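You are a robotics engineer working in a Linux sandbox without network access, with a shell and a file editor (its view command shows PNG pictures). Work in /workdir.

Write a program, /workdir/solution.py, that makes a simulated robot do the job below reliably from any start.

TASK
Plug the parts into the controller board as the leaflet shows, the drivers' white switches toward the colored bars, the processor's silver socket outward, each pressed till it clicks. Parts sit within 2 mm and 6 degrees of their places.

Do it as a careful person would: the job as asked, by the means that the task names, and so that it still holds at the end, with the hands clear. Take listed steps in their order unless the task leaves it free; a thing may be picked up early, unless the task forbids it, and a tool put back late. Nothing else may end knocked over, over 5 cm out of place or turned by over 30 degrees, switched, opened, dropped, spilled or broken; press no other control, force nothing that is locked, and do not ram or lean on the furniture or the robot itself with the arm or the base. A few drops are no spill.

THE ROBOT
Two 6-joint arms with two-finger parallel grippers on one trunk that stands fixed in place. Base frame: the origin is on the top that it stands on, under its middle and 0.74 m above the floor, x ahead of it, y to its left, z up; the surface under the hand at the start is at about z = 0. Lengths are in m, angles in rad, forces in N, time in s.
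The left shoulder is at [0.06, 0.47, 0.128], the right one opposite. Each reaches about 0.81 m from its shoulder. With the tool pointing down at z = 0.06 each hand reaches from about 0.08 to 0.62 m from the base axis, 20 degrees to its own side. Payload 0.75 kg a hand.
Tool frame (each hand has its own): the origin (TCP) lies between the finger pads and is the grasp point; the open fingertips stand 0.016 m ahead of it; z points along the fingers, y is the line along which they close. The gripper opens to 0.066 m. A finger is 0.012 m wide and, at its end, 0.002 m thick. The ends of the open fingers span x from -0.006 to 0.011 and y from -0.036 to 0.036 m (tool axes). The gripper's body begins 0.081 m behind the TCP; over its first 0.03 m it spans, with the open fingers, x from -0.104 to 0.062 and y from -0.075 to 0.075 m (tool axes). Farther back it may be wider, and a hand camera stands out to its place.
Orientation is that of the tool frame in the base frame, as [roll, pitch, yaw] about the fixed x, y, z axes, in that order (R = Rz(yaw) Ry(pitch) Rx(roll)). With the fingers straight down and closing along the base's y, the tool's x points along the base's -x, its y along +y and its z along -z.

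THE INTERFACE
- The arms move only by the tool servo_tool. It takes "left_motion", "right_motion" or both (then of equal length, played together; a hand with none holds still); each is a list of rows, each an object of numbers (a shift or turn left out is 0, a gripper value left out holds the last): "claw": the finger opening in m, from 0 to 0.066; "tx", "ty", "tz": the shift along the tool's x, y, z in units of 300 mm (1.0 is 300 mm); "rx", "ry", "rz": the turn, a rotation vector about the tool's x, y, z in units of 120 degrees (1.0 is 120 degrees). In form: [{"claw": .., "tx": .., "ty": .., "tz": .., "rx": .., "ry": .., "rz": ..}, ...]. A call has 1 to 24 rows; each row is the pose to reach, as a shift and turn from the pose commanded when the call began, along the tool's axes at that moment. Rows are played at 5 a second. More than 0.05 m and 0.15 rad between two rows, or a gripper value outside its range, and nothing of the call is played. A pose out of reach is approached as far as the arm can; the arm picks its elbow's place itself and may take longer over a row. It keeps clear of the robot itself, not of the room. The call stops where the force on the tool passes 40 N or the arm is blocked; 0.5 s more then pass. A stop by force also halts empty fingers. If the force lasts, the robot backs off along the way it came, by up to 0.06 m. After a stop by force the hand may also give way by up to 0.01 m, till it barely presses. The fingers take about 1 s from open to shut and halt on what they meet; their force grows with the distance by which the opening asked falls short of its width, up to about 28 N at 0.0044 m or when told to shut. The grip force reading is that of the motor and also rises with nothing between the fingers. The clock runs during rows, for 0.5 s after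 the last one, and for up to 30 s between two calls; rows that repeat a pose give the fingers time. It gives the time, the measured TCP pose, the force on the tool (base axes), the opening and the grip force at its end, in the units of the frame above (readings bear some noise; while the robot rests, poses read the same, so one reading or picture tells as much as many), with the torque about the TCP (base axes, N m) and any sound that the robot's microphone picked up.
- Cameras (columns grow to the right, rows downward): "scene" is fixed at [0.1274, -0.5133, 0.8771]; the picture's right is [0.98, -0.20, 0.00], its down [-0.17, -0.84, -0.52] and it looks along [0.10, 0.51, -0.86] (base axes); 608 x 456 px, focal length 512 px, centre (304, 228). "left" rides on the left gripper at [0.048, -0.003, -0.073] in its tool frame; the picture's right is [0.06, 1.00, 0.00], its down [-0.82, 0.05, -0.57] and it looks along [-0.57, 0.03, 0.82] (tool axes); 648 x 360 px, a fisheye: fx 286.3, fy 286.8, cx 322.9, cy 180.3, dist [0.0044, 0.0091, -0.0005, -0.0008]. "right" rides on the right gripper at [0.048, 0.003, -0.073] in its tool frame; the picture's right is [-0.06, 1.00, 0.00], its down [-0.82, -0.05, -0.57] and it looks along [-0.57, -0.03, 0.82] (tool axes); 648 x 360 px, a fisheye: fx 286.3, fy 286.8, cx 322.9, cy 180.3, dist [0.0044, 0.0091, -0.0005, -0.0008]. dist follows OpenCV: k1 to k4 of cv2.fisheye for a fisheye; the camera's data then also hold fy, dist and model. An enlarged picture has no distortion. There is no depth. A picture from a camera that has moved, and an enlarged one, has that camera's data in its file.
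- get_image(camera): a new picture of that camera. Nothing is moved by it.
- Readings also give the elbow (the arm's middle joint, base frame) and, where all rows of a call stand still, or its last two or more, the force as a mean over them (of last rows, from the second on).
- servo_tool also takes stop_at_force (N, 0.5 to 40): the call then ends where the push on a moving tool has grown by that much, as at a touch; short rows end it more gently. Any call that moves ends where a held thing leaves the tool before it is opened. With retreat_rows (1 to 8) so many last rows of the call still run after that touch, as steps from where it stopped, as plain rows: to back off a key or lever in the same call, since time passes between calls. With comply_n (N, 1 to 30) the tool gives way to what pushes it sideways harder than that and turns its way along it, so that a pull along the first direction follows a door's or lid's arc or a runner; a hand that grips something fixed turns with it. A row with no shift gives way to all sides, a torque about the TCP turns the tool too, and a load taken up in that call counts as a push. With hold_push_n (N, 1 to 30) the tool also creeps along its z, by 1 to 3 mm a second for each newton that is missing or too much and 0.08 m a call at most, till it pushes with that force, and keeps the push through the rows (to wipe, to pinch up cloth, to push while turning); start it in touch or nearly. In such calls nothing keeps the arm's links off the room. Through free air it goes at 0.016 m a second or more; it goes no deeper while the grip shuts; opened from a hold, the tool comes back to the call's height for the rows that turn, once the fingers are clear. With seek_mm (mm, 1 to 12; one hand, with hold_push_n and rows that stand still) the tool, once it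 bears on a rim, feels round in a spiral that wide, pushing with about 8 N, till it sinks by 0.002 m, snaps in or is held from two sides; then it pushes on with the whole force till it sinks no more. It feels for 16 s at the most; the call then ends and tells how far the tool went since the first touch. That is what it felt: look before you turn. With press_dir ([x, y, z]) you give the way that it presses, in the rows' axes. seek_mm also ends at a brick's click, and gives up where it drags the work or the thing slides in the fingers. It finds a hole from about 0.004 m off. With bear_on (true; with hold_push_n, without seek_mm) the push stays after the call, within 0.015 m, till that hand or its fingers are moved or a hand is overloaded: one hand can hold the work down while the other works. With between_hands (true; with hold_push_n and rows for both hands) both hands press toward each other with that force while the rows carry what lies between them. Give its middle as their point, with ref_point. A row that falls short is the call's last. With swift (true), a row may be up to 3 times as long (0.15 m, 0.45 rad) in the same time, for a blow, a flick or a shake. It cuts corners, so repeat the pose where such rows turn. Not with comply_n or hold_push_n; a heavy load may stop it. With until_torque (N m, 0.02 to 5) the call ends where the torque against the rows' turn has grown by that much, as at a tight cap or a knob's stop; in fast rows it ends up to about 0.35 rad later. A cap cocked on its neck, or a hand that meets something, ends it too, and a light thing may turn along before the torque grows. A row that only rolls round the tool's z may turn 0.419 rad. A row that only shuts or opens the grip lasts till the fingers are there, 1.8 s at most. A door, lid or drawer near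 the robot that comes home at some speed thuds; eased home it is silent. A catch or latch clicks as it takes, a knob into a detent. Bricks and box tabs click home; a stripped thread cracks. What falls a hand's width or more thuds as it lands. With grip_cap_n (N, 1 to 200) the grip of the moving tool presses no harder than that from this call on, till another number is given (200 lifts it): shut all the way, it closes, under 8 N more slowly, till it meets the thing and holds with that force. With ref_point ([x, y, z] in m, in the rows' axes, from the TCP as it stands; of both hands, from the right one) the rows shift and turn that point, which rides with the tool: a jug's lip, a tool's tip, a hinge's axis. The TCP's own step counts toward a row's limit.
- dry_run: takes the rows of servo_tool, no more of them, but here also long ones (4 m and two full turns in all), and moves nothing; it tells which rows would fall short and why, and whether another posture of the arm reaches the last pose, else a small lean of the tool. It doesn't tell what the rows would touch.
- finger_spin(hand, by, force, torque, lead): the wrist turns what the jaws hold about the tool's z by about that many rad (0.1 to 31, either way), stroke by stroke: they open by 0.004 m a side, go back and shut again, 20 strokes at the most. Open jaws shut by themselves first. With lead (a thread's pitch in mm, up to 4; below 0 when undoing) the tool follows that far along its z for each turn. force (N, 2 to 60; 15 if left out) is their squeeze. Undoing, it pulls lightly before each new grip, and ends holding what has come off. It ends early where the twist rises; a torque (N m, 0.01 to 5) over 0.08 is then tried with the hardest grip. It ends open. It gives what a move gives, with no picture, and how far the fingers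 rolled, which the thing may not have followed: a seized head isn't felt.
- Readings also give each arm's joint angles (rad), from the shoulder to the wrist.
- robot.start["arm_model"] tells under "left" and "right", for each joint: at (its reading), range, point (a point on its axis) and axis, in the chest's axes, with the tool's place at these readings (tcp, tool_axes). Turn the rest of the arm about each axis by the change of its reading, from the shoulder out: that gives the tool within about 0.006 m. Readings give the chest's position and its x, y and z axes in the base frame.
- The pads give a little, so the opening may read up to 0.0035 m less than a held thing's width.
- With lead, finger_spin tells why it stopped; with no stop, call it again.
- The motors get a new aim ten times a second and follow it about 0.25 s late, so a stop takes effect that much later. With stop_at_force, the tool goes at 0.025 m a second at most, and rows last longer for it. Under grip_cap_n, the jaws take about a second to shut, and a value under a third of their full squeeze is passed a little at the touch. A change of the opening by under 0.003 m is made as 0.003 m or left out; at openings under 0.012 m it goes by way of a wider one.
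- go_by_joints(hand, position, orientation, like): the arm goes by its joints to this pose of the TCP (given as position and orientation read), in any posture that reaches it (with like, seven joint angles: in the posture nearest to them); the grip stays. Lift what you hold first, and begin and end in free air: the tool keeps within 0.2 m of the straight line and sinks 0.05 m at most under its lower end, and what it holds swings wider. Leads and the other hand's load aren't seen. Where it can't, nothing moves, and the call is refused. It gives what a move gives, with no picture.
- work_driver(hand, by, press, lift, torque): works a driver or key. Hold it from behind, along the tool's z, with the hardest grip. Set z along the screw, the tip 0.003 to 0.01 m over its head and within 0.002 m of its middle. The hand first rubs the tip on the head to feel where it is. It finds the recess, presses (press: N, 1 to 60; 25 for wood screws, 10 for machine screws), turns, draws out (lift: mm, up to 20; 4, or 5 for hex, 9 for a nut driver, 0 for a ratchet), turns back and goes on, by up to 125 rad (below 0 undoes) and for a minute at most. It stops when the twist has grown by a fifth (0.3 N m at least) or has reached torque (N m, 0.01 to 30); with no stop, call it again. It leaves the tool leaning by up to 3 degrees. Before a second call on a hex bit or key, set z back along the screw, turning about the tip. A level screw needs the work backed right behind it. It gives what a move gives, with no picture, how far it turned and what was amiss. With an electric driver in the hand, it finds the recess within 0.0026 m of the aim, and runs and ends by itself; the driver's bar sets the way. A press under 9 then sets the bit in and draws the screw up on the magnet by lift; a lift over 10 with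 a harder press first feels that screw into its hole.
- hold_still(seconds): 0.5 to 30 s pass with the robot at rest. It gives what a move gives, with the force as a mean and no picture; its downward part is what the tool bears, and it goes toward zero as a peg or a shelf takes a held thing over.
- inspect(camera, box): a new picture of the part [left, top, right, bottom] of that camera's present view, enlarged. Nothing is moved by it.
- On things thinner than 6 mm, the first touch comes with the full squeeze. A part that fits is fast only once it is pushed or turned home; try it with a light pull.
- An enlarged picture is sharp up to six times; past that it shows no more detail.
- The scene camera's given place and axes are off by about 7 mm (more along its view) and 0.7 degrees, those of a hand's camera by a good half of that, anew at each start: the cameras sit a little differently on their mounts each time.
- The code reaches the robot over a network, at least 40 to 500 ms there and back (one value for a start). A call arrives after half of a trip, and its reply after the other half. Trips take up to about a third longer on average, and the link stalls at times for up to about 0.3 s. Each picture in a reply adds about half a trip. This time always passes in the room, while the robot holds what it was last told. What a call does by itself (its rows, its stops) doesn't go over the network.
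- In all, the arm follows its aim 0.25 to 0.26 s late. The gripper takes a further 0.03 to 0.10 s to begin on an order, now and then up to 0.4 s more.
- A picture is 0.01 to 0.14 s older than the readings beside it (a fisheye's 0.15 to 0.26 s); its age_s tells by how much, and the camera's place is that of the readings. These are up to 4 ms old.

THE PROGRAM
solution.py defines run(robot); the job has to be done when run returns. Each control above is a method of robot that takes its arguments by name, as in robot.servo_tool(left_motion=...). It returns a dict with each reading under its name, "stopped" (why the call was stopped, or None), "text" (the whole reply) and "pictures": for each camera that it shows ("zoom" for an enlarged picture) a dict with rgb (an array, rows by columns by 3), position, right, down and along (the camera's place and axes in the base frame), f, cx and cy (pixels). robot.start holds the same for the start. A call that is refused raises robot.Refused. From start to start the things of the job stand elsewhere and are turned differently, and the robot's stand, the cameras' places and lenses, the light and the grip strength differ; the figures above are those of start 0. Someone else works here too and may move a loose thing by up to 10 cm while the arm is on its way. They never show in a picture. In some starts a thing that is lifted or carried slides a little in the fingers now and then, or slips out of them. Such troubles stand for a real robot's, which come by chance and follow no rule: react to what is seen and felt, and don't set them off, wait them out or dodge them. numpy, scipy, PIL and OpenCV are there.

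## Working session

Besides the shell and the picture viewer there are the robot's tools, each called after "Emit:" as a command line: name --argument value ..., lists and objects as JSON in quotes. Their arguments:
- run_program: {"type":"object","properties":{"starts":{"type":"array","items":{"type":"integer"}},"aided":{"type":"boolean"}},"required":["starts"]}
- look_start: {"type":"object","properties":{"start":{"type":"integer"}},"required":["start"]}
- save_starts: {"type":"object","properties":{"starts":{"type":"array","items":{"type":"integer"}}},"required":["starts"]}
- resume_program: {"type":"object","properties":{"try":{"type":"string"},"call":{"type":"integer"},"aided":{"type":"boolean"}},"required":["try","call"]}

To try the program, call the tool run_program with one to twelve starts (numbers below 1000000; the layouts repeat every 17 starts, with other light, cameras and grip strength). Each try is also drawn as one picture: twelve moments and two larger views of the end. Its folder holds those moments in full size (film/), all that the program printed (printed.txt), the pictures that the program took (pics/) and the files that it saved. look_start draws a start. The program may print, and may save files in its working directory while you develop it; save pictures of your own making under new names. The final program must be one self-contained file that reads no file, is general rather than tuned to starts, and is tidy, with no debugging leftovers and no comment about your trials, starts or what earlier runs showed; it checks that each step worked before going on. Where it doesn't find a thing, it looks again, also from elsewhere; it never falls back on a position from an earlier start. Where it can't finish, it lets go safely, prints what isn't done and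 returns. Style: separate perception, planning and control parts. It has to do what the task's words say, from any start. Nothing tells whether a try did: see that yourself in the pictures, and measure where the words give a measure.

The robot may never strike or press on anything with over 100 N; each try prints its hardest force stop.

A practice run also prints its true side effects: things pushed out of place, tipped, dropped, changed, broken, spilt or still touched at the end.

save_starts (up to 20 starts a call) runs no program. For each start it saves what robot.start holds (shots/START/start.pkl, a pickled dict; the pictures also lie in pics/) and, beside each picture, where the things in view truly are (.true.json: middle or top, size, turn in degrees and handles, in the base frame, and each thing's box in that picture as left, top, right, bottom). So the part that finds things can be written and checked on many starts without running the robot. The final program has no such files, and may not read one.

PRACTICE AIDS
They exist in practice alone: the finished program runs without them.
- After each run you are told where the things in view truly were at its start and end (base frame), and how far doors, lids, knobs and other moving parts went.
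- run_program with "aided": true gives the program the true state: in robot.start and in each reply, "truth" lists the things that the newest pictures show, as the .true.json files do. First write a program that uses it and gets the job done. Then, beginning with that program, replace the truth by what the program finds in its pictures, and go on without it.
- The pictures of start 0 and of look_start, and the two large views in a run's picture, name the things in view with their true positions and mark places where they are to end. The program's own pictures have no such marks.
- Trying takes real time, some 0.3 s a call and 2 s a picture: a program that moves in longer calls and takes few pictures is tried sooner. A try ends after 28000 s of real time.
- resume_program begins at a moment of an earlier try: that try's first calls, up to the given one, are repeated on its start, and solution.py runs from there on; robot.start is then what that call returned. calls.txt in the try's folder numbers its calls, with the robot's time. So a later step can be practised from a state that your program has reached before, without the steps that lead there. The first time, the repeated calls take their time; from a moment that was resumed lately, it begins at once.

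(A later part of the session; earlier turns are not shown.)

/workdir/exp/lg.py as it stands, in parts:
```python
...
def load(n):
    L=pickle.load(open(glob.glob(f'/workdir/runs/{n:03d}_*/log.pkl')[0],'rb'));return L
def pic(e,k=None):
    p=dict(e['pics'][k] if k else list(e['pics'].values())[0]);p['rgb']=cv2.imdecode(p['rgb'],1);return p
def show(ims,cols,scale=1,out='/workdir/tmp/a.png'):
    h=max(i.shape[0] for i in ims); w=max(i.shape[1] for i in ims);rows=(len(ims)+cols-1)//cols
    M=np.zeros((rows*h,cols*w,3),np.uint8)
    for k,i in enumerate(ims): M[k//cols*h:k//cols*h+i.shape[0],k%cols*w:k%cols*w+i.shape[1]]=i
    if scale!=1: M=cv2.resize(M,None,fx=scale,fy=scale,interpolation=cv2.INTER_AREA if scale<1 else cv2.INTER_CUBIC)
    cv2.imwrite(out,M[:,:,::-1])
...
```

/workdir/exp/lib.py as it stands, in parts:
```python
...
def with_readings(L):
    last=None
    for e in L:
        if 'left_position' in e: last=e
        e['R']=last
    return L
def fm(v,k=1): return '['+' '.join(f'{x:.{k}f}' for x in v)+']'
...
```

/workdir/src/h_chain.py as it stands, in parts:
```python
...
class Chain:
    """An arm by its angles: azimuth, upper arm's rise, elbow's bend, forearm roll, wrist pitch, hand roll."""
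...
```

```bash
cd /workdir; cat src/d_fit.py src/e_match.py src/f_calib.py
```

```text
# ======================================================================================
# Perception: pictures and fitting a model to their edges
# ======================================================================================

class Picture:
    """A picture with its lens. Points and rays are in the camera's own axes."""

    def __init__(self, data):
        self.rgb = np.asarray(data["rgb"])
        self.height, self.width = self.rgb.shape[:2]
        self.focal = np.array([data["f"], data.get("fy", data["f"])], float)
        self.centre = np.array([data["cx"], data["cy"]], float) - 0.5
        self.fisheye = np.asarray(data["dist"], float) if data.get("model") == "fisheye" else None
        self.stated_pose = pose(data["position"], Rotation.from_matrix(
            np.c_[data["right"], data["down"], data["along"]]).as_matrix())
        self.smooth = cv2.GaussianBlur(self.rgb.astype(np.float32), (0, 0), 0.8)

    def _bend(self, angle):
        return angle * (1 + sum(k * angle ** (2 * n + 2) for n, k in enumerate(self.fisheye)))

    def project(self, points):
        points = np.asarray(points, float)
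        if self.fisheye is None:
            return self.centre + self.focal * points[..., :2] / np.maximum(points[..., 2:], 1e-6)
        side = np.maximum(np.linalg.norm(points[..., :2], axis=-1, keepdims=True), 1e-9)
        return self.centre + self.focal * points[..., :2] * self._bend(np.arctan2(side, points[..., 2:])) / side

    def rays(self, pixels):
        flat = (np.asarray(pixels, float) - self.centre) / self.focal
        if self.fisheye is None:
            return np.concatenate([flat, np.ones_like(flat[..., :1])], axis=-1)
        bent = np.maximum(np.linalg.norm(flat, axis=-1, keepdims=True), 1e-9)
        angle = bent
        for _ in range(4):
            angle = angle - (self._bend(angle) - bent)
        return np.concatenate([flat / bent * np.sin(angle), np.cos(angle)], axis=-1)

    def shows(self, pixels, border=0):
        inside = np.all((pixels >= border) & (pixels <= np.array([self.width, self.height]) - 1 - border), axis=-1)
        if self.fisheye is not None:
            inside &= np.linalg.norm(pixels - self.centre, axis=-1) < 0.48 * self.width - border
        return inside

    def sample(self, pixels):
        pixels = pixels.astype(np.float32)
        return cv2.remap(self.smooth, pixels[..., 0], pixels[..., 1], cv2.INTER_LINEAR, borderMode=cv2.BORDER_REPLICATE)


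def hidden_by(occluders, points):
    """Which of these points (camera axes) lie behind one of the (shape, pose in the camera) pairs."""
    hidden = np.zeros(len(points), bool)
    for shape, placed in occluders:
        hidden |= shape.cast(inverse(placed)[:3, 3], points @ placed[:3, :3])[0] < 1
    return hidden


class Edges:
    """The model's visible edge samples at one pose, each with the picture's edges found across it."""

    CANDIDATES = 4

    def __init__(self, picture, shape, placed, search, occluders=(), backdrop=None):
        self.picture = picture
        eye = inverse(placed)[:3, 3]
        points = shape.outline_points(eye)
        seen = apply(placed, points)
        index = np.flatnonzero((seen[:, 2] > 0.01) & picture.shows(picture.project(seen), 4))
        index = index[shape.cast(eye, shape.points[index] - eye)[0] > 1 - 0.15 * MM / np.linalg.norm(seen[index], axis=1)]
        index = index[~hidden_by(occluders, seen[index])]
        expected, real = self._contrast(shape, index, eye, backdrop)
        self.index, self.expected = index[real], expected[real]
        self.points = points[self.index]
        self.printed = ~shape.solid[shape.owner[self.index]]
        self.pixels = picture.project(seen[self.index])
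        ahead = picture.project(apply(placed, self.points + 0.1 * MM * shape.tangent[self.index]))
        along = unit(ahead - self.pixels)
        self.normals = np.c_[along[:, 1], -along[:, 0]]
        self.offsets, self.strength = self._search(along, search)

    def _contrast(self, shape, index, eye, backdrop):
        """The change of colour expected across each sample (zero: any), and whether it is an edge at all."""
        rays = shape.points[index] - eye
        aside = unit(np.cross(shape.tangent[index], rays)) * 0.2 * MM
        sides = [shape.cast(eye, rays + sign * aside, prints=True) for sign in (-1, 1)]
        (reach_a, box_a, face_a), (reach_b, box_b, face_b) = sides
        palette = np.vstack([shape.colour, backdrop if backdrop is not None else np.full(3, np.nan)])
        change = np.nan_to_num(np.log(palette[box_b] + 20) - np.log(palette[box_a] + 20))
        size = np.linalg.norm(change, axis=1)
        jump = np.abs(np.minimum(reach_a, 9) - np.minimum(reach_b, 9)) * np.linalg.norm(rays, axis=1) > 2 * MM
        real = (size > 0) | ((box_a < 0) != (box_b < 0)) | ((box_a >= 0) & ((face_a != face_b) | jump))
        flush = (face_a == face_b) & ~jump
        return unit(change) * ((size > 1.2) | (flush & (size > 0.4)))[:, None], real

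    def _search(self, along, search):
        if not len(along):
            return np.zeros((2, 0, self.CANDIDATES))
        steps = np.arange(-search - 2, search + 3, dtype=float)
        line = self.pixels[:, None] + steps[:, None] * self.normals[:, None]
        profile = sum(self.picture.sample(line + k * along[:, None]) for k in (-1.2, 0, 1.2)) / 3
        slope = (profile[:, 2:] - profile[:, :-2]) / np.sqrt(profile.mean(axis=(1, 2)) + 15)[:, None, None]
        response = np.where(self.expected.any(axis=1)[:, None], np.einsum("nsc,nc->ns", slope, self.expected),
                            np.linalg.norm(slope, axis=2))
        before, peak, after = response[:, :-2], response[:, 1:-1], response[:, 2:]
        is_peak = (peak > before) & (peak >= after) & (peak > 0) & self.picture.shows(line[:, 2:-2])
        offsets = steps[2:-2] + np.clip((after - before) / np.maximum(2 * (2 * peak - before - after), 1e-6), -0.5, 0.5)
        strength = is_peak * peak ** 3 / (np.abs(peak) ** 3 + 1.0)
        best = np.argsort(-strength * np.exp(-0.3 * (offsets / search) ** 2), axis=1)[:, :self.CANDIDATES]
        return np.take_along_axis(offsets, best, 1), np.take_along_axis(strength, best, 1)

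    def moved(self, seen):
        """How far the samples have gone across their edges, if they now lie at these camera points."""
        return np.sum((self.picture.project(seen) - self.pixels) * self.normals, axis=-1)

    def pull(self, moved, sigma):
        """For each sample: how far off the picture's edge lies, and the trust in that."""
        miss = self.offsets - moved[:, None]
        weight = self.strength * np.exp(-0.5 * (miss / sigma) ** 2)
        total = weight.sum(axis=1)
        return (weight * miss).sum(axis=1) / (total + 1e-9), total / (total + 0.25)


@dataclass
class Fit:
    pose: np.ndarray          # the model's frame in the camera's axes
    support: float            # the share of its visible edges that the picture bears out
    count: int
    information: np.ndarray   # about the model's origin, in the camera's axes


def fit_pose(picture, shape, guess, reach, prior=None, occluders=(), backdrop=None):
    """Moves a model from a guess that is right within about `reach` pixels onto the picture's edges."""
    prior = stiffness(0.03, 0.3) if prior is None else prior
    placed, support, count, information = guess, 0.0, 0, np.zeros((6, 6))
    sigma = max(reach / 2, 1.5)
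    while True:
        edges = Edges(picture, shape, placed, int(np.ceil(2.5 * sigma)) + 1, occluders, backdrop)
        count = len(edges.points)
        if count < 20:
            return Fit(placed, 0.0, count, information)
        base = apply(placed, edges.points)
        slopes = np.stack([edges.moved(apply(nudged(placed, step), edges.points)) - edges.moved(base)
                           for step in np.eye(6) * 1e-5], axis=1) / 1e-5
        last = sigma <= 1.5
        for width in np.geomspace(sigma, 0.8 if last else sigma / 2.2, 10):
            miss, trust = edges.pull(edges.moved(apply(placed, edges.points)), width)
            information = (slopes.T * trust) @ slopes / (2 * width) ** 2
            push = (slopes.T * trust) @ miss / (2 * width) ** 2 + prior @ step_between(placed, guess)
            placed = nudged(placed, np.linalg.solve(information + prior, push))
        if last:
            miss = edges.offsets - edges.moved(apply(placed, edges.points))[:, None]
            support = float(np.mean(np.max(edges.strength * np.exp(-0.5 * (miss / 1.2) ** 2), axis=1)))
            return Fit(placed, support, count, information)
        sigma = max(sigma / 2.2, 1.5)


# ======================================================================================
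# Perception: finding a model by its colours
# ======================================================================================

SHADES = {"table": (0.33, 1.35), "black": (0.1, 1.7), "white": (0.55, 1.3), "steel": (0.5, 1.6), "plate": (0.45, 1.4),
          "pcb": (0.35, 1.5), "brass": (0.4, 1.3)}
SHADE = (0.3, 1.4)


def table_gain(picture):
    """Channel gains that give the table its model colour, or None where too little of it shows."""
    rgb = picture.smooth[::4, ::4].reshape(-1, 3) + 1
    red, green, blue = rgb.T
    table = (blue > 70) & (blue > 1.13 * red) & (blue > 1.02 * green) & (green > 1.04 * red) & (red > 0.3 * blue)
    if table.mean() < 0.04:
        return None
    tint = np.median(rgb[table] / green[table, None], axis=0)
    return np.array(COLOURS["table"]) / (tint * np.percentile(green[table], 70))


def colour_cost(rgb, name):
    """How badly each pixel suits a material in any shade that it can take: 0 to 1."""
    colour = np.array(COLOURS[name], np.float32)
    shade = np.clip(rgb @ colour / (colour @ colour), *SHADES.get(name, SHADE))
    miss = np.sum((rgb - shade[..., None] * colour) ** 2, axis=-1) / (9 + 0.13 * rgb.max(axis=-1)) ** 2
    return (miss / (1 + miss)).astype(np.float32)


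class PlanView:
    """A picture laid out on a level plane, as seen from above."""

    def __init__(self, picture, camera, gain, middle, half_size, cell, occluders=()):
        self.eye, self.cell = camera[:3, 3], cell
        steps = np.arange(-int(half_size / cell), int(half_size / cell) + 1) * cell
        self.grid = np.asarray(middle, float) + steps[None, :, None] * X + steps[:, None, None] * Y
        seen = apply(inverse(camera), self.grid)
        pixels = picture.project(seen)
        self.valid = picture.shows(pixels, 1) & (seen[..., 2] > 0.01)
        self.valid[self.valid] = ~hidden_by(occluders, seen[self.valid])
        self.rgb = picture.sample(pixels) * np.asarray(gain, np.float32)
        self.table_cost = colour_cost(self.rgb, "table")
        self._merits = {}

    def merit(self, name):
        """Per cell, how much better this material explains it than the table does."""
        if name not in self._merits:
            self._merits[name] = (self.table_cost - colour_cost(self.rgb, name)) * self.valid
        return self._merits[name]

    def _cell_of(self, points):
        level = self.grid[0, 0, 2]
        flat = self.eye + (points - self.eye) * (level - self.eye[2]) / np.minimum(points[:, 2:] - self.eye[2], -0.005)
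        return (flat - self.grid[0, 0])[:, :2] / self.cell

    def match(self, shape, placed, slide):
        """Slides the model by up to `slide` from a pose. Gives the area that it explains at best, and the pose."""
        cells, reach = self._cell_of(apply(placed, shape.corners)), int(slide / self.cell)
        size = len(self.grid)
        low = np.clip(np.floor(cells.min(axis=0)).astype(int), reach, size - reach - 2)
        high = np.clip(np.ceil(cells.max(axis=0)).astype(int) + 1, low + 1, size - reach)
        window = self.grid[low[1]:high[1], low[0]:high[0]]
        rays = (window.reshape(-1, 3) - self.eye) @ placed[:3, :3]
        which = shape.cast(apply(inverse(placed), self.eye), rays, prints=True)[1].reshape(window.shape[:2])
        names = np.array([b[2] for b in shape.boxes] + [""])[which]
        score = np.zeros((2 * reach + 1,) * 2, np.float32)
        for name in set(names.ravel()) - {""}:
            region = self.merit(name)[low[1] - reach:high[1] + reach, low[0] - reach:high[0] + reach]
            score += cv2.matchTemplate(region, (names == name).astype(np.float32), cv2.TM_CCORR)
        down, across = np.unravel_index(score.argmax(), score.shape)
        return score.max() * self.cell ** 2, shifted(placed, np.array([across - reach, down - reach, 0]) * self.cell)


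# ======================================================================================
# Perception: where the hands and their cameras truly are
# ======================================================================================

def carried(steps, lever):
    """Shifts and turns (columns) about one point, restated for a point that lies `lever` away."""
    return np.vstack([steps[:3] + np.cross(steps[3:].T, lever).T, steps[3:]])


def turned_twice(rotation):
    return np.kron(np.eye(2), rotation)


@dataclass
class Sighting:
    side: str
    angles: np.ndarray
    fit: Fit
    target: object            # "fingers", "board", or the pose in which a part rests on the table


class Calibration:
    """Solves for each arm's joint offsets and camera mount, and for the board's place, from all sightings."""

    OFFSET_SIGMA = np.array([0.6, 0.8, 1.0, 3, 3, 3]) * DEG
    MOUNT_SIGMA = np.r_[np.full(3, 5 * MM), np.full(3, 0.4 * DEG)]
    ARM_NOISE = np.r_[np.full(3, 0.7 * MM), np.full(3, 0.2 * DEG)]
    PLANAR, LEVEL = [0, 1, 5], [2, 3, 4]

    def __init__(self, chains, mounts):
        self.chains, self.stated_mounts, self.mounts = chains, mounts, dict(mounts)
        self.offsets = {side: np.zeros(6) for side in chains}
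        self.columns = {side: slice(12 * n, 12 * n + 12) for n, side in enumerate(chains)}
        self.board, self.sightings = None, []
        self._solve()

    def tool(self, side, angles):
        return self.chains[side].forward(angles + self.offsets[side])

    def camera(self, side, angles):
        return self.tool(side, angles) @ self.mounts[side]

    def angles_for(self, side, tool):
        """What the joints have to read for the tool to be truly at this pose."""
        return self.chains[side].angles(tool) - self.offsets[side]

    def _slopes(self, side, angles, point, on_board):
        """How a thing seen at this point moves with the unknowns, less the board's own motion."""
        tool = self.tool(side, angles)
        slopes = np.zeros((6, 27))
        slopes[:, self.columns[side]] = np.hstack([
            carried(self.chains[side].jacobian(angles + self.offsets[side]), point - tool[:3, 3]),
            carried(turned_twice(tool[:3, :3]), point - apply(tool, self.mounts[side][:3, 3]))])
        if on_board:
            slopes[self.PLANAR, [24, 25, 26]] = -1
        return slopes

    def spread(self, side, angles, point, on_board=False):
        """The covariance, in the camera's axes, of where a thing known to be at this point will show."""
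        slopes = turned_twice(self.camera(side, angles)[:3, :3].T) @ self._slopes(side, angles, point, on_board)
        return slopes @ self.covariance @ slopes.T + np.diag((2 * self.ARM_NOISE) ** 2)

    def learn(self, side, angles, fit, target):
        self.sightings.append(Sighting(side, angles, fit, target))
        for _ in range(2 if len(self.sightings) < 20 else 1):
            self._solve()

    def _equations(self, sighting):
        side, target = sighting.side, sighting.target
        noise = np.linalg.inv(sighting.fit.information + stiffness(1, 3))
        if isinstance(target, str) and target == "fingers":
            mount = self.mounts[side]
            seen, axes = mount @ sighting.fit.pose, turned_twice(mount[:3, :3])
            slopes = np.zeros((6, 27))
            slopes[:, self.columns[side]][:, 6:] = carried(np.eye(6), seen[:3, 3] - mount[:3, 3])
            floor = np.r_[np.full(3, 0.1 * MM), np.full(3, 0.5 * DEG)]
            return step_between(seen, np.eye(4)), slopes, axes @ noise @ axes.T + np.diag(floor ** 2)
        camera, on_board = self.camera(side, sighting.angles), isinstance(target, str)
        seen, axes = camera @ sighting.fit.pose, turned_twice(camera[:3, :3])
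        rows = list(range(6)) if on_board else self.LEVEL
        miss = step_between(seen, self.board if on_board else levelled(seen, target))
        noise = axes @ noise @ axes.T * (1 if on_board else 4) + np.diag(self.ARM_NOISE ** 2)
        return miss[rows], self._slopes(side, sighting.angles, seen[:3, 3], on_board)[rows], noise[np.ix_(rows, rows)]

    def _solve(self):
        weights = 1 / np.r_[np.tile(np.r_[self.OFFSET_SIGMA, self.MOUNT_SIGMA], 2), 0.05, 0.05, 0.2] ** 2
        normal, push = np.diag(weights), np.zeros(27)
        for side, columns in self.columns.items():
            push[columns] = weights[columns] * np.r_[-self.offsets[side], step_between(self.mounts[side], self.stated_mounts[side])]
        for sighting in self.sightings:
            miss, slopes, noise = self._equations(sighting)
            trust = np.linalg.inv(noise)
            trust /= np.sqrt(1 + miss @ trust @ miss / 25) if len(self.sightings) > 8 else 1
            normal += slopes.T @ trust @ slopes
            push += slopes.T @ trust @ miss
        self.covariance = np.linalg.inv(normal)
        step = self.covariance @ push
        for side, columns in self.columns.items():
            self.offsets[side] = self.offsets[side] + step[columns][:6]
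            self.mounts[side] = nudged(self.mounts[side], step[columns][6:])
        if self.board is not None:
            self.board = nudged(self.board, np.r_[step[24:26], 0, 0, 0, step[26]])
```

```bash
cd /workdir; cat src/h_chain.py src/m_arm.py exp/rec.py exp/lib.py exp/lg.py exp/pp.py exp/e6.py exp/e8.py
```

```text
# ======================================================================================
# Planning: the arm's kinematics
# ======================================================================================

def about_x(angle):
    cos, sin = np.cos(angle), np.sin(angle)
    return np.array([[1, 0, 0], [0, cos, -sin], [0, sin, cos]])


def about_y(angle):
    cos, sin = np.cos(angle), np.sin(angle)
    return np.array([[cos, 0, sin], [0, 1, 0], [-sin, 0, cos]])


def about_z(angle):
    cos, sin = np.cos(angle), np.sin(angle)
    return np.array([[cos, -sin, 0], [sin, cos, 0], [0, 0, 1]])


POINTING_DOWN = np.diag([-1.0, 1, -1])


class Chain:
    """An arm by its angles: azimuth, upper arm's rise, elbow's bend, forearm roll, wrist pitch, hand roll."""

    FLANGE = np.array([[0, 0, 1.0], [0, 1, 0], [-1, 0, 0]])
    LOW = np.array([-2.9, 0.2, 0.2, -1.7, 0.25, -2.98])
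    HIGH = np.array([2.9, 2.6, 2.8, 1.7, 2.14, 2.98])

    def __init__(self, model, chest):
        points = np.array(model["point"]) + chest
        self.shoulder = points[1]
        self.upper = np.linalg.norm(points[3] - points[1])
        self.fore = np.linalg.norm(points[5] - points[3])
        self.hand = np.linalg.norm(np.array(model["tcp"]) + chest - points[5])

    def forward(self, angles):
        upper = about_z(angles[0]) @ about_y(-angles[1])
        fore = upper @ about_y(angles[2])
        hand = fore @ about_x(angles[3]) @ about_y(angles[4]) @ about_x(angles[5])
        tip = self.shoulder + self.upper * upper[:, 0] + self.fore * fore[:, 0] + self.hand * hand[:, 0]
        return pose(tip, hand @ self.FLANGE)

    def angles(self, tool):
        """The angles for a pose. Beyond the arm's reach the elbow's bend comes out below zero."""
        wrist = tool[:3, 3] - self.hand * tool[:3, 2] - self.shoulder
        span = np.linalg.norm(wrist)
        cosine = (span ** 2 - self.upper ** 2 - self.fore ** 2) / (2 * self.upper * self.fore)
        bend = np.arccos(max(cosine, -1)) if cosine <= 1 else -np.arccosh(cosine)
        rise = np.arcsin(wrist[2] / span) + np.arctan2(self.fore * np.sin(bend), self.upper + self.fore * np.cos(bend))
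        hand = (about_z(heading(wrist)) @ about_y(bend - rise)).T @ tool[:3, :3] @ self.FLANGE.T
        return np.array([heading(wrist), rise, bend, np.arctan2(hand[1, 0], -hand[2, 0]),
                         np.arccos(np.clip(hand[0, 0], -1, 1)), np.arctan2(hand[0, 1], hand[0, 2])])

    def room(self, angles):
        """How far the joint nearest to a limit is from it."""
        return min(np.min(angles - self.LOW), np.min(self.HIGH - angles))

    def jacobian(self, angles):
        here = self.forward(angles)
        return np.stack([step_between(here, self.forward(angles + step)) for step in np.eye(6) * 1e-5], axis=1) / 1e-5


# ======================================================================================
# Control: one arm
# ======================================================================================

class Link:
    """The robot's controls, with the newest readings."""

    def __init__(self, robot):
        self.robot, self.readings = robot, robot.start

    def call(self, name, **arguments):
        reply = getattr(self.robot, name)(**arguments)
        if "left_position" in reply:
            self.readings = reply
        return reply


class Arm:
    """Brings the joints' readings to wanted angles, making up for their sag and friction."""

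    def __init__(self, link, side):
        self.link, self.side = link, side
        self.chain = Chain(link.readings["arm_model"][side], np.array(link.readings["chest position"]))
        self.command = self.read_pose()
        self.lag = {1: np.array([7, 26, 8, 10, 3, 8]) * 1e-3, -1: np.array([-7, -3, -8, -10, -3, -8]) * 1e-3}

    def read(self, name):
        return self.link.readings[f"{self.side}_{name}"]

    def read_pose(self):
        return pose(self.read("position"), Rotation.from_euler("xyz", self.read("orientation")).as_matrix())

    def angles(self):
        return self.chain.angles(self.read_pose())

    def play(self, poses, claw=None, **options):
        """Commands these poses, one a row. Gives the last reply."""
        for first in range(0, len(poses), 24):
            rows = []
            for goal in poses[first:first + 24]:
                step = inverse(self.command) @ goal
                values = np.r_[step[:3, 3] / 0.3, turn_vector(step[:3, :3]) / (120 * DEG)]
                rows.append(dict(zip(("tx", "ty", "tz", "rx", "ry", "rz"), values.tolist())))
                if claw is not None:
                    rows[-1]["claw"] = float(claw)
            reply = self.link.call("servo_tool", **{f"{self.side}_motion": rows}, **options)
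            self.command = self.read_pose() if reply["stopped"] else goal
            if reply["stopped"]:
                break
        return reply

    def rows_through(self, waypoints, stride):
        """Poses along straight lines in the joints from the command through these angles."""
        poses, start = [], self.chain.angles(self.command)
        for end in waypoints:
            line = [self.chain.forward(angles) for angles in np.linspace(start, end, 9)]
            length = max(max(distance / stride, angle / (3 * stride)) for distance, angle in map(gap, line, line[1:]))
            poses += [self.chain.forward(angles) for angles in np.linspace(start, end, int(8 * length) + 2)[1:]]
            start = end
        return poses

    def aim_for(self, goal, start, tolerance=4e-4):
        """The command that draws each joint from `start` to `goal`, and the way that each one goes."""
        way = np.where(np.abs(goal - start) > tolerance, np.sign(goal - start), 0)
        held = goal + self.chain.angles(self.command) - self.angles()
        return np.select([way > 0, way < 0], [goal + self.lag[1], goal + self.lag[-1]], held), way

    def step_to(self, goal, stride=0.02, **options):
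        start = self.angles()
        aim, way = self.aim_for(goal, start)
        poses = self.rows_through([aim], stride)
        reply = self.play(poses + poses[-1:] * 2, **options)
        if not reply["stopped"]:
            for sign, lag in self.lag.items():
                lag[way == sign] = (aim - self.angles())[way == sign]
        return reply

# ---- development recorder (not part of the final program) ----
import pickle, time
np.set_printoptions(precision=4,suppress=True,linewidth=200)
LOG=[];TAG=[None]
def _rec(name,kw,r):
    e={k:v for k,v in r.items() if k!='pictures'}
    e['pics']={k:{a:(b if a!='rgb' else cv2.imencode('.png',b)[1]) for a,b in p.items()} for k,p in r.get('pictures',{}).items()}
    e.update(call=name,kw=kw,n=len(LOG),tag=TAG[0]);LOG.append(e)
_call=Link.call
def _logged(self,name,**kw):
    if not LOG: _rec('start',{},self.robot.start)
    r=_call(self,name,**kw);_rec(name,kw,r);return r
Link.call=_logged
def note(**kw): LOG[-1].setdefault('notes',[]).append(kw)
def save_log(): pickle.dump(LOG,open('log.pkl','wb'))
import glob as _g
exec(''.join(open(f).read() for f in sorted(_g.glob('/workdir/src/*.py'))))
from lg import *
np.set_printoptions(precision=4,suppress=True,linewidth=200)
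def overlay(picture,shape,placed,occluders=(),up=1,im=None,backdrop=None):
    e=Edges(picture,shape,placed,3,occluders,backdrop)
    if im is None: im=cv2.resize(picture.rgb,None,fx=up,fy=up,interpolation=cv2.INTER_CUBIC)
    s=np.max(e.strength*np.exp(-0.5*(e.offsets/1.2)**2),axis=1) if len(e.pixels) else []
    for u,k in zip(e.pixels,s): cv2.circle(im,tuple(int(v) for v in np.round(((u+0.5)*up-0.5)*16)),14,(255,255,0) if k>0.3 else (255,0,255),-1,cv2.LINE_AA,4)
    return im
def rpose(e,h): return pose(e[h+'_position'],Rotation.from_euler('xyz',e[h+'_orientation']).as_matrix())
def with_readings(L):
    last=None
    for e in L:
        if 'left_position' in e: last=e
        e['R']=last
    return L
def fm(v,k=1): return '['+' '.join(f'{x:.{k}f}' for x in v)+']'
def st(s): return fm(s[:3]*1e3)+fm(np.degrees(s[3:]))
import pickle,cv2,numpy as np,glob
def load(n):
    L=pickle.load(open(glob.glob(f'/workdir/runs/{n:03d}_*/log.pkl')[0],'rb'));return L
def pic(e,k=None):
    p=dict(e['pics'][k] if k else list(e['pics'].values())[0]);p['rgb']=cv2.imdecode(p['rgb'],1);return p
def show(ims,cols,scale=1,out='/workdir/tmp/a.png'):
    h=max(i.shape[0] for i in ims); w=max(i.shape[1] for i in ims);rows=(len(ims)+cols-1)//cols
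    M=np.zeros((rows*h,cols*w,3),np.uint8)
    for k,i in enumerate(ims): M[k//cols*h:k//cols*h+i.shape[0],k%cols*w:k%cols*w+i.shape[1]]=i
    if scale!=1: M=cv2.resize(M,None,fx=scale,fy=scale,interpolation=cv2.INTER_AREA if scale<1 else cv2.INTER_CUBIC)
    cv2.imwrite(out,M[:,:,::-1])
def scatter(x,y,title='',size=300,line=False):
    im=np.full((size,size,3),255,np.uint8);x=np.asarray(x,float);y=np.asarray(y,float)
    lo=np.array([x.min(),y.min()]);hi=np.array([x.max(),y.max()])+1e-9
    f=lambda a,b:(int(20+(a-lo[0])/(hi[0]-lo[0])*(size-30)),int(size-20-(b-lo[1])/(hi[1]-lo[1])*(size-45)))
    cv2.line(im,f(0,lo[1]),f(0,hi[1]),(200,200,200));cv2.line(im,f(lo[0],0),f(hi[0],0),(200,200,200))
    for k,(a,b) in enumerate(zip(x,y)):
        cv2.circle(im,f(a,b),2,(200,0,0),-1)
        if line and k: cv2.line(im,f(x[k-1],y[k-1]),f(a,b),(0,0,200))
    cv2.putText(im,f'{title} y {lo[1]:.2f}..{hi[1]:.2f}',(4,14),0,0.45,(0,0,0));cv2.putText(im,f'x {lo[0]:.1f}..{hi[0]:.1f}',(4,size-4),0,0.45,(0,0,0));return im
TAB=np.array(COLOURS['table'],float)
class PP:
    def __init__(s,robot):
        s.link=Link(robot);s.A={h:Arm(s.link,h) for h in('left','right')};S=robot.start
        s.lens={h:Picture(S['pictures'][h]) for h in s.A}
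        s.C=C=Calibration({h:a.chain for h,a in s.A.items()},{h:inverse(a.read_pose())@s.lens[h].stated_pose for h,a in s.A.items()})
        for h in s.A:
            T=inverse(C.mounts[h]);F=fingers(S[h+'_width'])
            f=max((fit_pose(s.lens[h],F,shifted(T,np.array([a,b,0])*MM),10,stiffness(0.005,0.4*DEG),backdrop=TAB) for a in(-4,0,4) for b in(-5,0,5)),key=lambda f:f.support)
            C.learn(h,None,f,'fingers')
        s.truth=S['truth'];s.seated=[]
    def tool(s,h): return s.C.tool(h,s.A[h].angles())
    def cam(s,h): return s.C.camera(h,s.A[h].angles())
    def go(s,h,Ts,claw=None,stride=0.03,hold=2):
        a=s.A[h];qs=[s.C.angles_for(h,T) for T in Ts]
        for q in qs: assert a.chain.room(q)>0,q
        ps=a.rows_through([q+[0,0.003,-0.003,0,0,0] for q in qs],stride);r=a.play(ps+ps[-1:]*hold,claw)
        if r['stopped']: print('STOP',r['stopped'])
        return r
    def occ(s,h): return [(fingers(s.A[h].read('width'),0.075),inverse(s.C.mounts[h]))]
    def zoom(s,h,P,rad):
        v=apply(inverse(s.cam(h)),P);u=s.lens[h].project(v);k=min(rad/np.linalg.norm(v)*286,150)
        box=[int(max(0,u[0]-k)),int(max(0,u[1]-k)),int(min(648,u[0]+k)),int(min(360,u[1]+k))]
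        return Picture(s.link.call('inspect',camera=h,box=box)['pictures']['zoom'])
    def see_board(s,h,p=None,occ=()):
        C=s.C;q=s.A[h].angles();cam=s.cam(h);occ=s.occ(h)+list(occ)+[(k.shape,inverse(cam)@C.board@T) for k,T in s.seated]
        if p is None: p=Picture(s.link.call('inspect',camera=h,box=[162,0,486,180])['pictures']['zoom'])
        cov=C.spread(h,q,C.board[:3,3],True);sd=np.sqrt(np.trace(cov[:3,:3]));g=inverse(cam)@C.board
        if sd>0.005:
            gain=table_gain(p);pv=PlanView(p,cam,np.ones(3) if gain is None else gain,C.board[:3,3]+[0,0,0.015],0.22,0.002,occ)
            sc,B=max((pv.match(PLAIN_BOARD,C.board@pose(rotation=turn(Z,a*DEG)),0.03) for a in(-6,-3,0,3,6)),key=lambda m:m[0]);g=inverse(cam)@B
        f=fit_pose(p,BOARD,g,20 if sd>0.005 else 8,np.linalg.inv(cov*4),occ);B=cam@f.pose
        note(what='board',sup=f.support,pose=f.pose,d=step_between(C.board,B))
        if f.support>0.55: C.learn(h,q,f,'board')
        return f
    def see_part(s,h,kind,P,rest=np.eye(4),rad=0.04):
        p=s.zoom(h,P,rad);cam=s.cam(h);occ=s.occ(h);gain=table_gain(p)
        pv=PlanView(p,cam,np.ones(3) if gain is None else gain,P,0.08,0.001,occ)
        ms=sorted((pv.match(kind.shape,pose([P[0],P[1],0],turn(Z,a*DEG))@rest,0.015) for a in range(0,180 if kind.symmetric and rest[2,2]>0.9 else 360,10)),key=lambda m:-m[0])[:3]
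        R=turned_twice(cam[:3,:3].T);prior=R@stiffness([0.01,0.01,0.002],[0.01,0.01,0.3])@R.T
        f=max((fit_pose(p,kind.shape,inverse(cam)@m[1],16,prior,occ,TAB) for m in ms),key=lambda f:f.support)
        W=cam@f.pose;note(what='part',kind=kind.name,sup=f.support,pose=f.pose,d=step_between(levelled(W,rest),W));return W,f
    def see_held(s,h,kind,held,p=None,reach=16):
        if p is None: p=s.zoom(h,apply(s.tool(h)@held,kind.shape.middle),0.03)
        M=s.C.mounts[h];f=fit_pose(p,kind.shape,inverse(M)@held,reach,stiffness(0.003,0.08),s.occ(h))
        note(what='held',kind=kind.name,sup=f.support,pose=f.pose,d=step_between(held,M@f.pose),width=s.A[h].read('width'));return M@f.pose
    def freeze(s,h):
        a=s.A[h];return a.angles()+(a.lag[1]+a.lag[-1])/2
    def coarse(s,h,T,n=2):
        for k in range(n): s.A[h].step_to(s.C.angles_for(h,T))
    def fine(s,h,held,goal,tol=0.25*MM,n=7):
        """line up the shoulder arc of the part's origin with the goal, by the wrist joints"""
        a=s.A[h];base=s.freeze(h);lagw=np.array([0.004,0.001,0.003]);W=[3,4,5]
        for k in range(n):
            q=a.angles();T=s.C.tool(h,q);P=T@held;J=carried(a.chain.jacobian(q+s.C.offsets[h]),P[:3,3]-T[:3,3])
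            d=step_between(P,goal);x=np.linalg.solve(J[np.ix_([0,1,2,5],[1,3,4,5])],d[[0,1,2,5]])
            lat=d[:2]-J[:2,1]*d[2]/J[2,1];note(what='fine',k=k,lat=lat,d=d,x=x,q=q,c=a.chain.angles(a.command))
            if np.linalg.norm(lat)<tol and abs(d[5])<0.5*DEG: return True
            if k>0: lagw=aim[W]-q[W]
            aim=base.copy();aim[W]=q[W]+x[1:]+lagw;back=aim.copy();back[W]-=0.025
            a.play([a.chain.forward(v) for v in [back,back,back,(back+aim)/2,aim,aim,aim]])
        return False
def grip_pose(point,close_dir,cam_dir):
    # tool pose in the part frame, fingers along -z
    R=np.c_[cam_dir,np.cross(-Z,cam_dir),-Z];return pose(np.array(point)*MM-R@FINGERTIP,R)
def one(s,h,kind,slot,P,grips,offset,seek=False):
    a=s.A[h];C=s.C;TAG[0]=slot.name
    az=heading(P-a.chain.shoulder);R=about_z(az)@POINTING_DOWN
    s.go(h,[shifted(s.tool(h),[0,0,max(0,0.1-s.tool(h)[2,3])]),pose([*(P+R[:,0]*0.01)[:2],0.1],R),pose([*(P+R[:,0]*0.01)[:2],0.07],R)],0.05,hold=3)
    W,f=s.see_part(h,kind,P);seat=C.board@slot.seat()
    opts=[]
    for G,w in grips:
        for flip in ((0,np.pi) if kind.symmetric else (0,)):
            S=seat@pose(rotation=turn(Z,flip));q1=C.angles_for(h,W@G);q2=C.angles_for(h,S@G)
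            opts.append((max(abs(q1[5]),abs(q2[5])),G,w,S))
    _,G,w,S=min(opts,key=lambda o:o[0]);flip=inverse(seat)@S
    s.go(h,[shifted(W@G,[0,0,0.03])],w+0.014,hold=4)
    W,f=s.see_part(h,kind,apply(W,kind.shape.middle),rad=0.03)
    if kind.symmetric and (inverse(W@G)@s.tool(h))[0,0]<0: W=W@pose(rotation=turn(Z,np.pi))
    s.coarse(h,shifted(W@G,[0,0,0.012]),1);s.coarse(h,W@G,2);note(what='atgrip',d=step_between(W@G,s.tool(h)))
    a.play([a.command]*6,0.0);held=inverse(s.tool(h))@W
    held=s.see_held(h,kind,held)
    s.go(h,[shifted(s.tool(h),[0,0,0.05])]);held=s.see_held(h,kind,held)
    mouth=lambda:shifted(C.board@slot.seat(kind.stroke)@flip,C.board[:3,:3]@np.array(offset)*MM)
    s.go(h,[shifted(mouth(),[0,0,0.04])@inverse(held),shifted(mouth(),[0,0,0.015])@inverse(held)])
    p=s.zoom(h,mouth()[:3,3]+[0,0,0.01],0.05);held=s.see_held(h,kind,held,p);s.see_board(h,p,[(kind.shape,inverse(C.mounts[h])@held)])
    s.coarse(h,shifted(mouth(),[0,0,0.004])@inverse(held),2);s.fine(h,held,mouth())
    p=s.zoom(h,mouth()[:3,3]+[0,0,0.005],0.04);held=s.see_held(h,kind,held,p,8);cam=s.cam(h);f=s.see_board(h,p,[(kind.shape,inverse(C.mounts[h])@held)])
    fix=cam@f.pose@inverse(C.board);goal=fix@mouth();s.fine(h,held,goal)
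    home=fix@C.board@slot.seat()@flip
    def state(r,what):
        d=step_between(home,s.tool(h)@held);note(what=what,d=np.r_[C.board[:3,:3].T@d[:3],C.board[:3,:3].T@d[3:]],force=a.read('force'),text=r['text'] if r['stopped'] or 'click' in r['text'] or 'sound' in r['text'] else '',c=a.chain.angles(a.command)-a.angles());return d
    aim=s.freeze(h);aim[1]=a.angles()[1]-0.006;f0=None
    for k in range(16):
        aim[1]-=0.004;r=a.play([a.chain.forward(aim)]*3);d=state(r,'push')
        if d[2]<kind.stroke-0.002 or aim[1]-a.angles()[1]<-0.018: break
    p=s.zoom(h,home[:3,3]+[0,0,0.01],0.03);held=s.see_held(h,kind,held,p,8);f0=a.read('force')[2]
    for k in range(14):
        r=a.play([shifted(a.command,[0,0,-0.002])]*3);d=state(r,'push2')
        if r['stopped'] or 'click' in r['text'] or abs(a.read('force')[2])>30: break
    p=s.zoom(h,home[:3,3]+[0,0,0.01],0.03);held=s.see_held(h,kind,held,p,12);state(r,'end')
    s.coarse(h,s.tool(h),1);a.play([a.chain.forward(s.freeze(h))]*3);a.play([a.command]*5,w+0.012)
    s.go(h,[shifted(s.tool(h),[0,0,0.03])])
    p=s.zoom(h,home[:3,3]+[0,0,0.01],0.04);cam=s.cam(h);g=fit_pose(p,kind.shape,inverse(cam)@home,16,stiffness(0.003,0.08),s.occ(h));f=s.see_board(h,p,[(kind.shape,g.pose)])
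    note(what='seated',sup=g.support,d=step_between(slot.seat()@flip,inverse(f.pose)@g.pose));s.seated.append((kind,slot.seat()))
def setup(robot):
    s=PP(robot);s.C.board=pose([0.3428,0.0133,0],turn(Z,-89.7*DEG))
    for h,y in(('left',1),('right',-1)): s.go(h,[pose([0.3,0.35*y,0.2],POINTING_DOWN)])
    for h,y in(('left',1),('right',-1)):
        for yaw,p in((0,[0.35,0.03*y,0.12]),(1.2*y,[0.33,0.0,0.1]),(-1.6*y,[0.33,0.02*y,0.09])):
            s.go(h,[pose(p,about_z(yaw)@POINTING_DOWN)]);s.see_board(h)
        s.go(h,[pose([0.3,0.35*y,0.15],POINTING_DOWN)])
    return s
def where(s,name,k): return np.array([t['centre'] for t in s.truth if name in t['name']][k])
def gr(z,axis,w,at=(0,0)): return [(grip_pose([*at,z],None,sg*np.array(axis,float)),w*MM) for sg in(1,-1)]
def run(robot):
    try:
        s=setup(robot);M=LEAFLET_STEPS[0]
        one(s,'right',BLOCK,M[5],where(s,'block',0),gr(12.7,X,13.9),(0,0,0))
        one(s,'right',BLOCK,M[4],where(s,'block',3),gr(12.7,X,13.9),(0,1,0))
        one(s,'right',BLOCK,M[3],where(s,'block',2),gr(12.7,Y,21),(1.8,0,0))
        s.go('right',[shifted(s.tool('right'),[0,0,0.05]),pose([0.3,-0.35,0.15],POINTING_DOWN)])
        one(s,'left',BLUE_DRIVER,LEAFLET_STEPS[1][0],where(s,'blue',0),gr(17,Y,18.1,(0,4.5)),(0,0,0))
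        one(s,'left',GOLD_DRIVER,LEAFLET_STEPS[2][0],where(s,'gold',0),gr(13.5,Y,18.1,(0,4.5)),(1.0,0,0))
    finally: save_log()
def run(robot):
    link=Link(robot);A={s:Arm(link,s) for s in('left','right')}
    def go(a,T,claw=None):
        q=a.chain.angles(T);assert a.chain.room(q)>0,(q,T)
        ps=a.rows_through([q],0.04);return a.play(ps+ps[-1:]*3,claw)
    def tp(x,y,z,yaw=0,back=0): return pose([x,y,z],about_z(yaw*DEG)@about_y(back*DEG)@POINTING_DOWN)
    try:
        for h,s in(('left',1),('right',-1)): go(A[h],tp(0.30,0.47*s,0.2))
        for h,s in(('left',1),('right',-1)):
            for tag,T in (('over',tp(0.27,0.07*s,0.20,-10*s,0)),('cal',tp(0.33,0.04*s,0.12,-80*s,0)),('cal',tp(0.33,0.04*s,0.12,75*s,-15)),
                      ('sv',tp(0.19,0.12*s,0.22,0,15)),('sv',tp(0.21,0.34*s,0.22,0,15)),('sv',tp(0.42,0.40*s,0.22,0,8)),('sv',tp(0.38,0.18*s,0.21,0,0))):
                TAG[0]=tag;go(A[h],T);link.call('inspect',camera=h,box=[162,0,486,180])
            go(A[h],tp(0.30,0.47*s,0.2))
    finally: save_log()
```

View /workdir/start0/pics/000_scene.png

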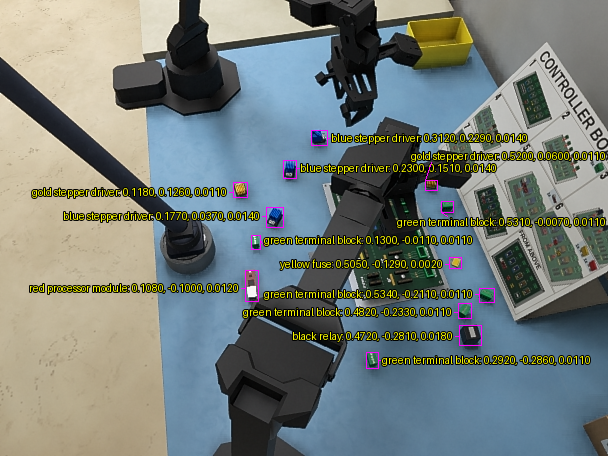

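```bash
cd /workdir; rm -f tmp/a.png; cat > exp/v1.py <<'E'
import sys;sys.path.insert(0,'/workdir/exp')
from lib import *
L=with_readings(pickle.load(open('/workdir/runs/012_start0/log.pkl','rb')))
ims=[pic(e)['rgb'] for e in L if e['call']=='inspect']
show(ims,5,0.45)
print(L[0]['pics'].keys())
E
python exp/v1.py; ls shots | head -40
```

```text
dict_keys(['scene', 'right', 'left'])
0
1
10
11
12
13
14
15
16
2
3
4
5
6
7
8
9
```

View /workdir/tmp/a.png

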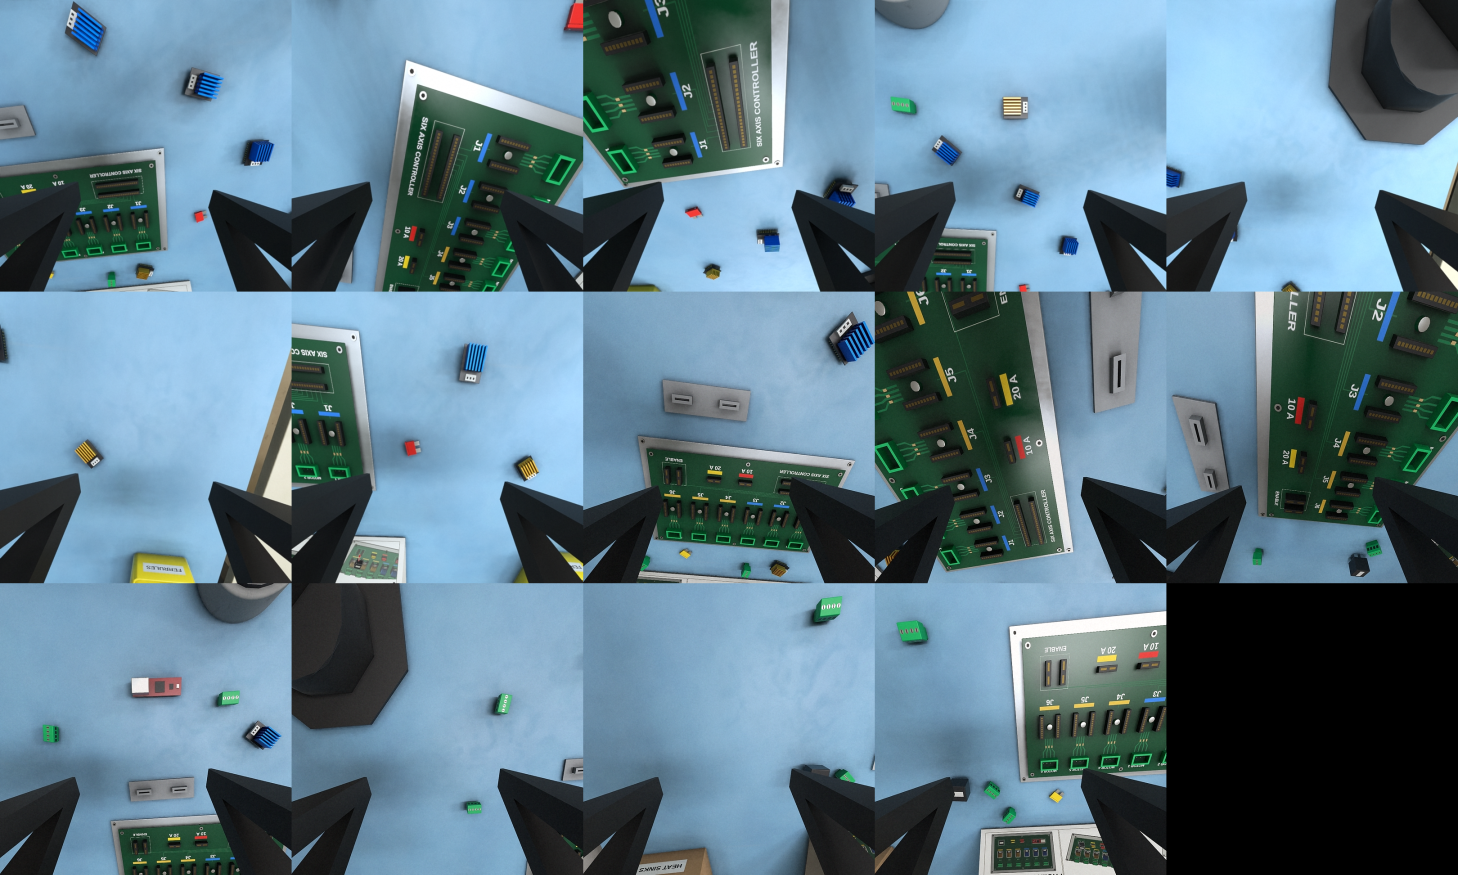

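```bash
cd /workdir; cat > exp/v2.py <<'E'
import sys,json;sys.path.insert(0,'/workdir/exp')
from lib import *
names=set()
for s in range(17):
    S=pickle.load(open(f'shots/{s}/start.pkl','rb'))
    c=Chain(S['arm_model']['left'],np.array(S['chest position']));d=Chain(S['arm_model']['right'],np.array(S['chest position']))
    p=S['pictures']['scene']
    T={}
    for f in glob.glob(f'shots/{s}/**/*.true.json',recursive=True):
        j=json.load(open(f));j=j if isinstance(j,list) else j.get('things',j)
        for t in j: T[t['name'],tuple(t.get('centre',t.get('top')))]=t
    o={n:t for (n,_),t in T.items() if not any(k in n for k in('block','driver','fuse','relay','processor')) or 'stand' in n}
    names|=set(o)
    print(s,fm(c.shoulder,3),fm(d.shoulder,3),fm(p['position'],2),fm(p['along'],2),round(p['f']))
print(names,c.upper,c.fore,c.hand)
for n,t in o.items(): print({k:v for k,v in t.items() if k!='box'})
E
python exp/v2.py
```

```text
0 [0.060 0.470 0.128] [0.060 -0.470 0.128] [0.13 -0.51 0.88] [0.10 0.51 -0.86] 512
1 [0.060 0.470 0.128] [0.060 -0.470 0.128] [0.05 0.20 1.00] [0.29 -0.22 -0.93] 509
2 [0.060 0.470 0.128] [0.060 -0.470 0.128] [-0.06 -0.04 1.05] [0.35 0.09 -0.93] 592
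3 [0.060 0.470 0.128] [0.060 -0.470 0.128] [0.04 -0.23 0.99] [0.21 0.30 -0.93] 559
4 [0.060 0.470 0.128] [0.060 -0.470 0.128] [-0.15 0.52 0.79] [0.36 -0.58 -0.73] 545
5 [0.060 0.470 0.128] [0.060 -0.470 0.128] [0.20 0.64 0.49] [0.17 -0.86 -0.48] 540
6 [0.060 0.470 0.128] [0.060 -0.470 0.128] [0.09 0.35 1.00] [0.08 -0.32 -0.94] 569
7 [0.060 0.470 0.128] [0.060 -0.470 0.128] [0.10 0.12 1.02] [0.15 -0.07 -0.99] 539
8 [0.060 0.470 0.128] [0.060 -0.470 0.128] [0.15 -0.14 1.06] [0.23 0.15 -0.96] 517
9 [0.060 0.470 0.128] [0.060 -0.470 0.128] [0.13 0.78 0.62] [0.24 -0.78 -0.58] 626
10 [0.060 0.470 0.128] [0.060 -0.470 0.128] [-0.07 0.51 0.92] [0.33 -0.48 -0.81] 570
11 [0.060 0.470 0.128] [0.060 -0.470 0.128] [-0.03 -0.46 0.87] [0.30 0.50 -0.81] 552
12 [0.060 0.470 0.128] [0.060 -0.470 0.128] [0.07 0.27 1.05] [0.21 -0.28 -0.93] 585
13 [0.060 0.470 0.128] [0.060 -0.470 0.128] [-0.03 -0.19 1.35] [0.26 0.20 -0.94] 626
14 [0.060 0.470 0.128] [0.060 -0.470 0.128] [0.12 0.79 0.52] [0.26 -0.80 -0.53] 603
15 [0.060 0.470 0.128] [0.060 -0.470 0.128] [0.02 0.99 0.54] [0.19 -0.87 -0.45] 626
16 [0.060 0.470 0.128] [0.060 -0.470 0.128] [-0.07 0.03 1.06] [0.27 -0.05 -0.96] 526
set() 0.30586720974959053 0.29997454892040426 0.19974418639850325
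```

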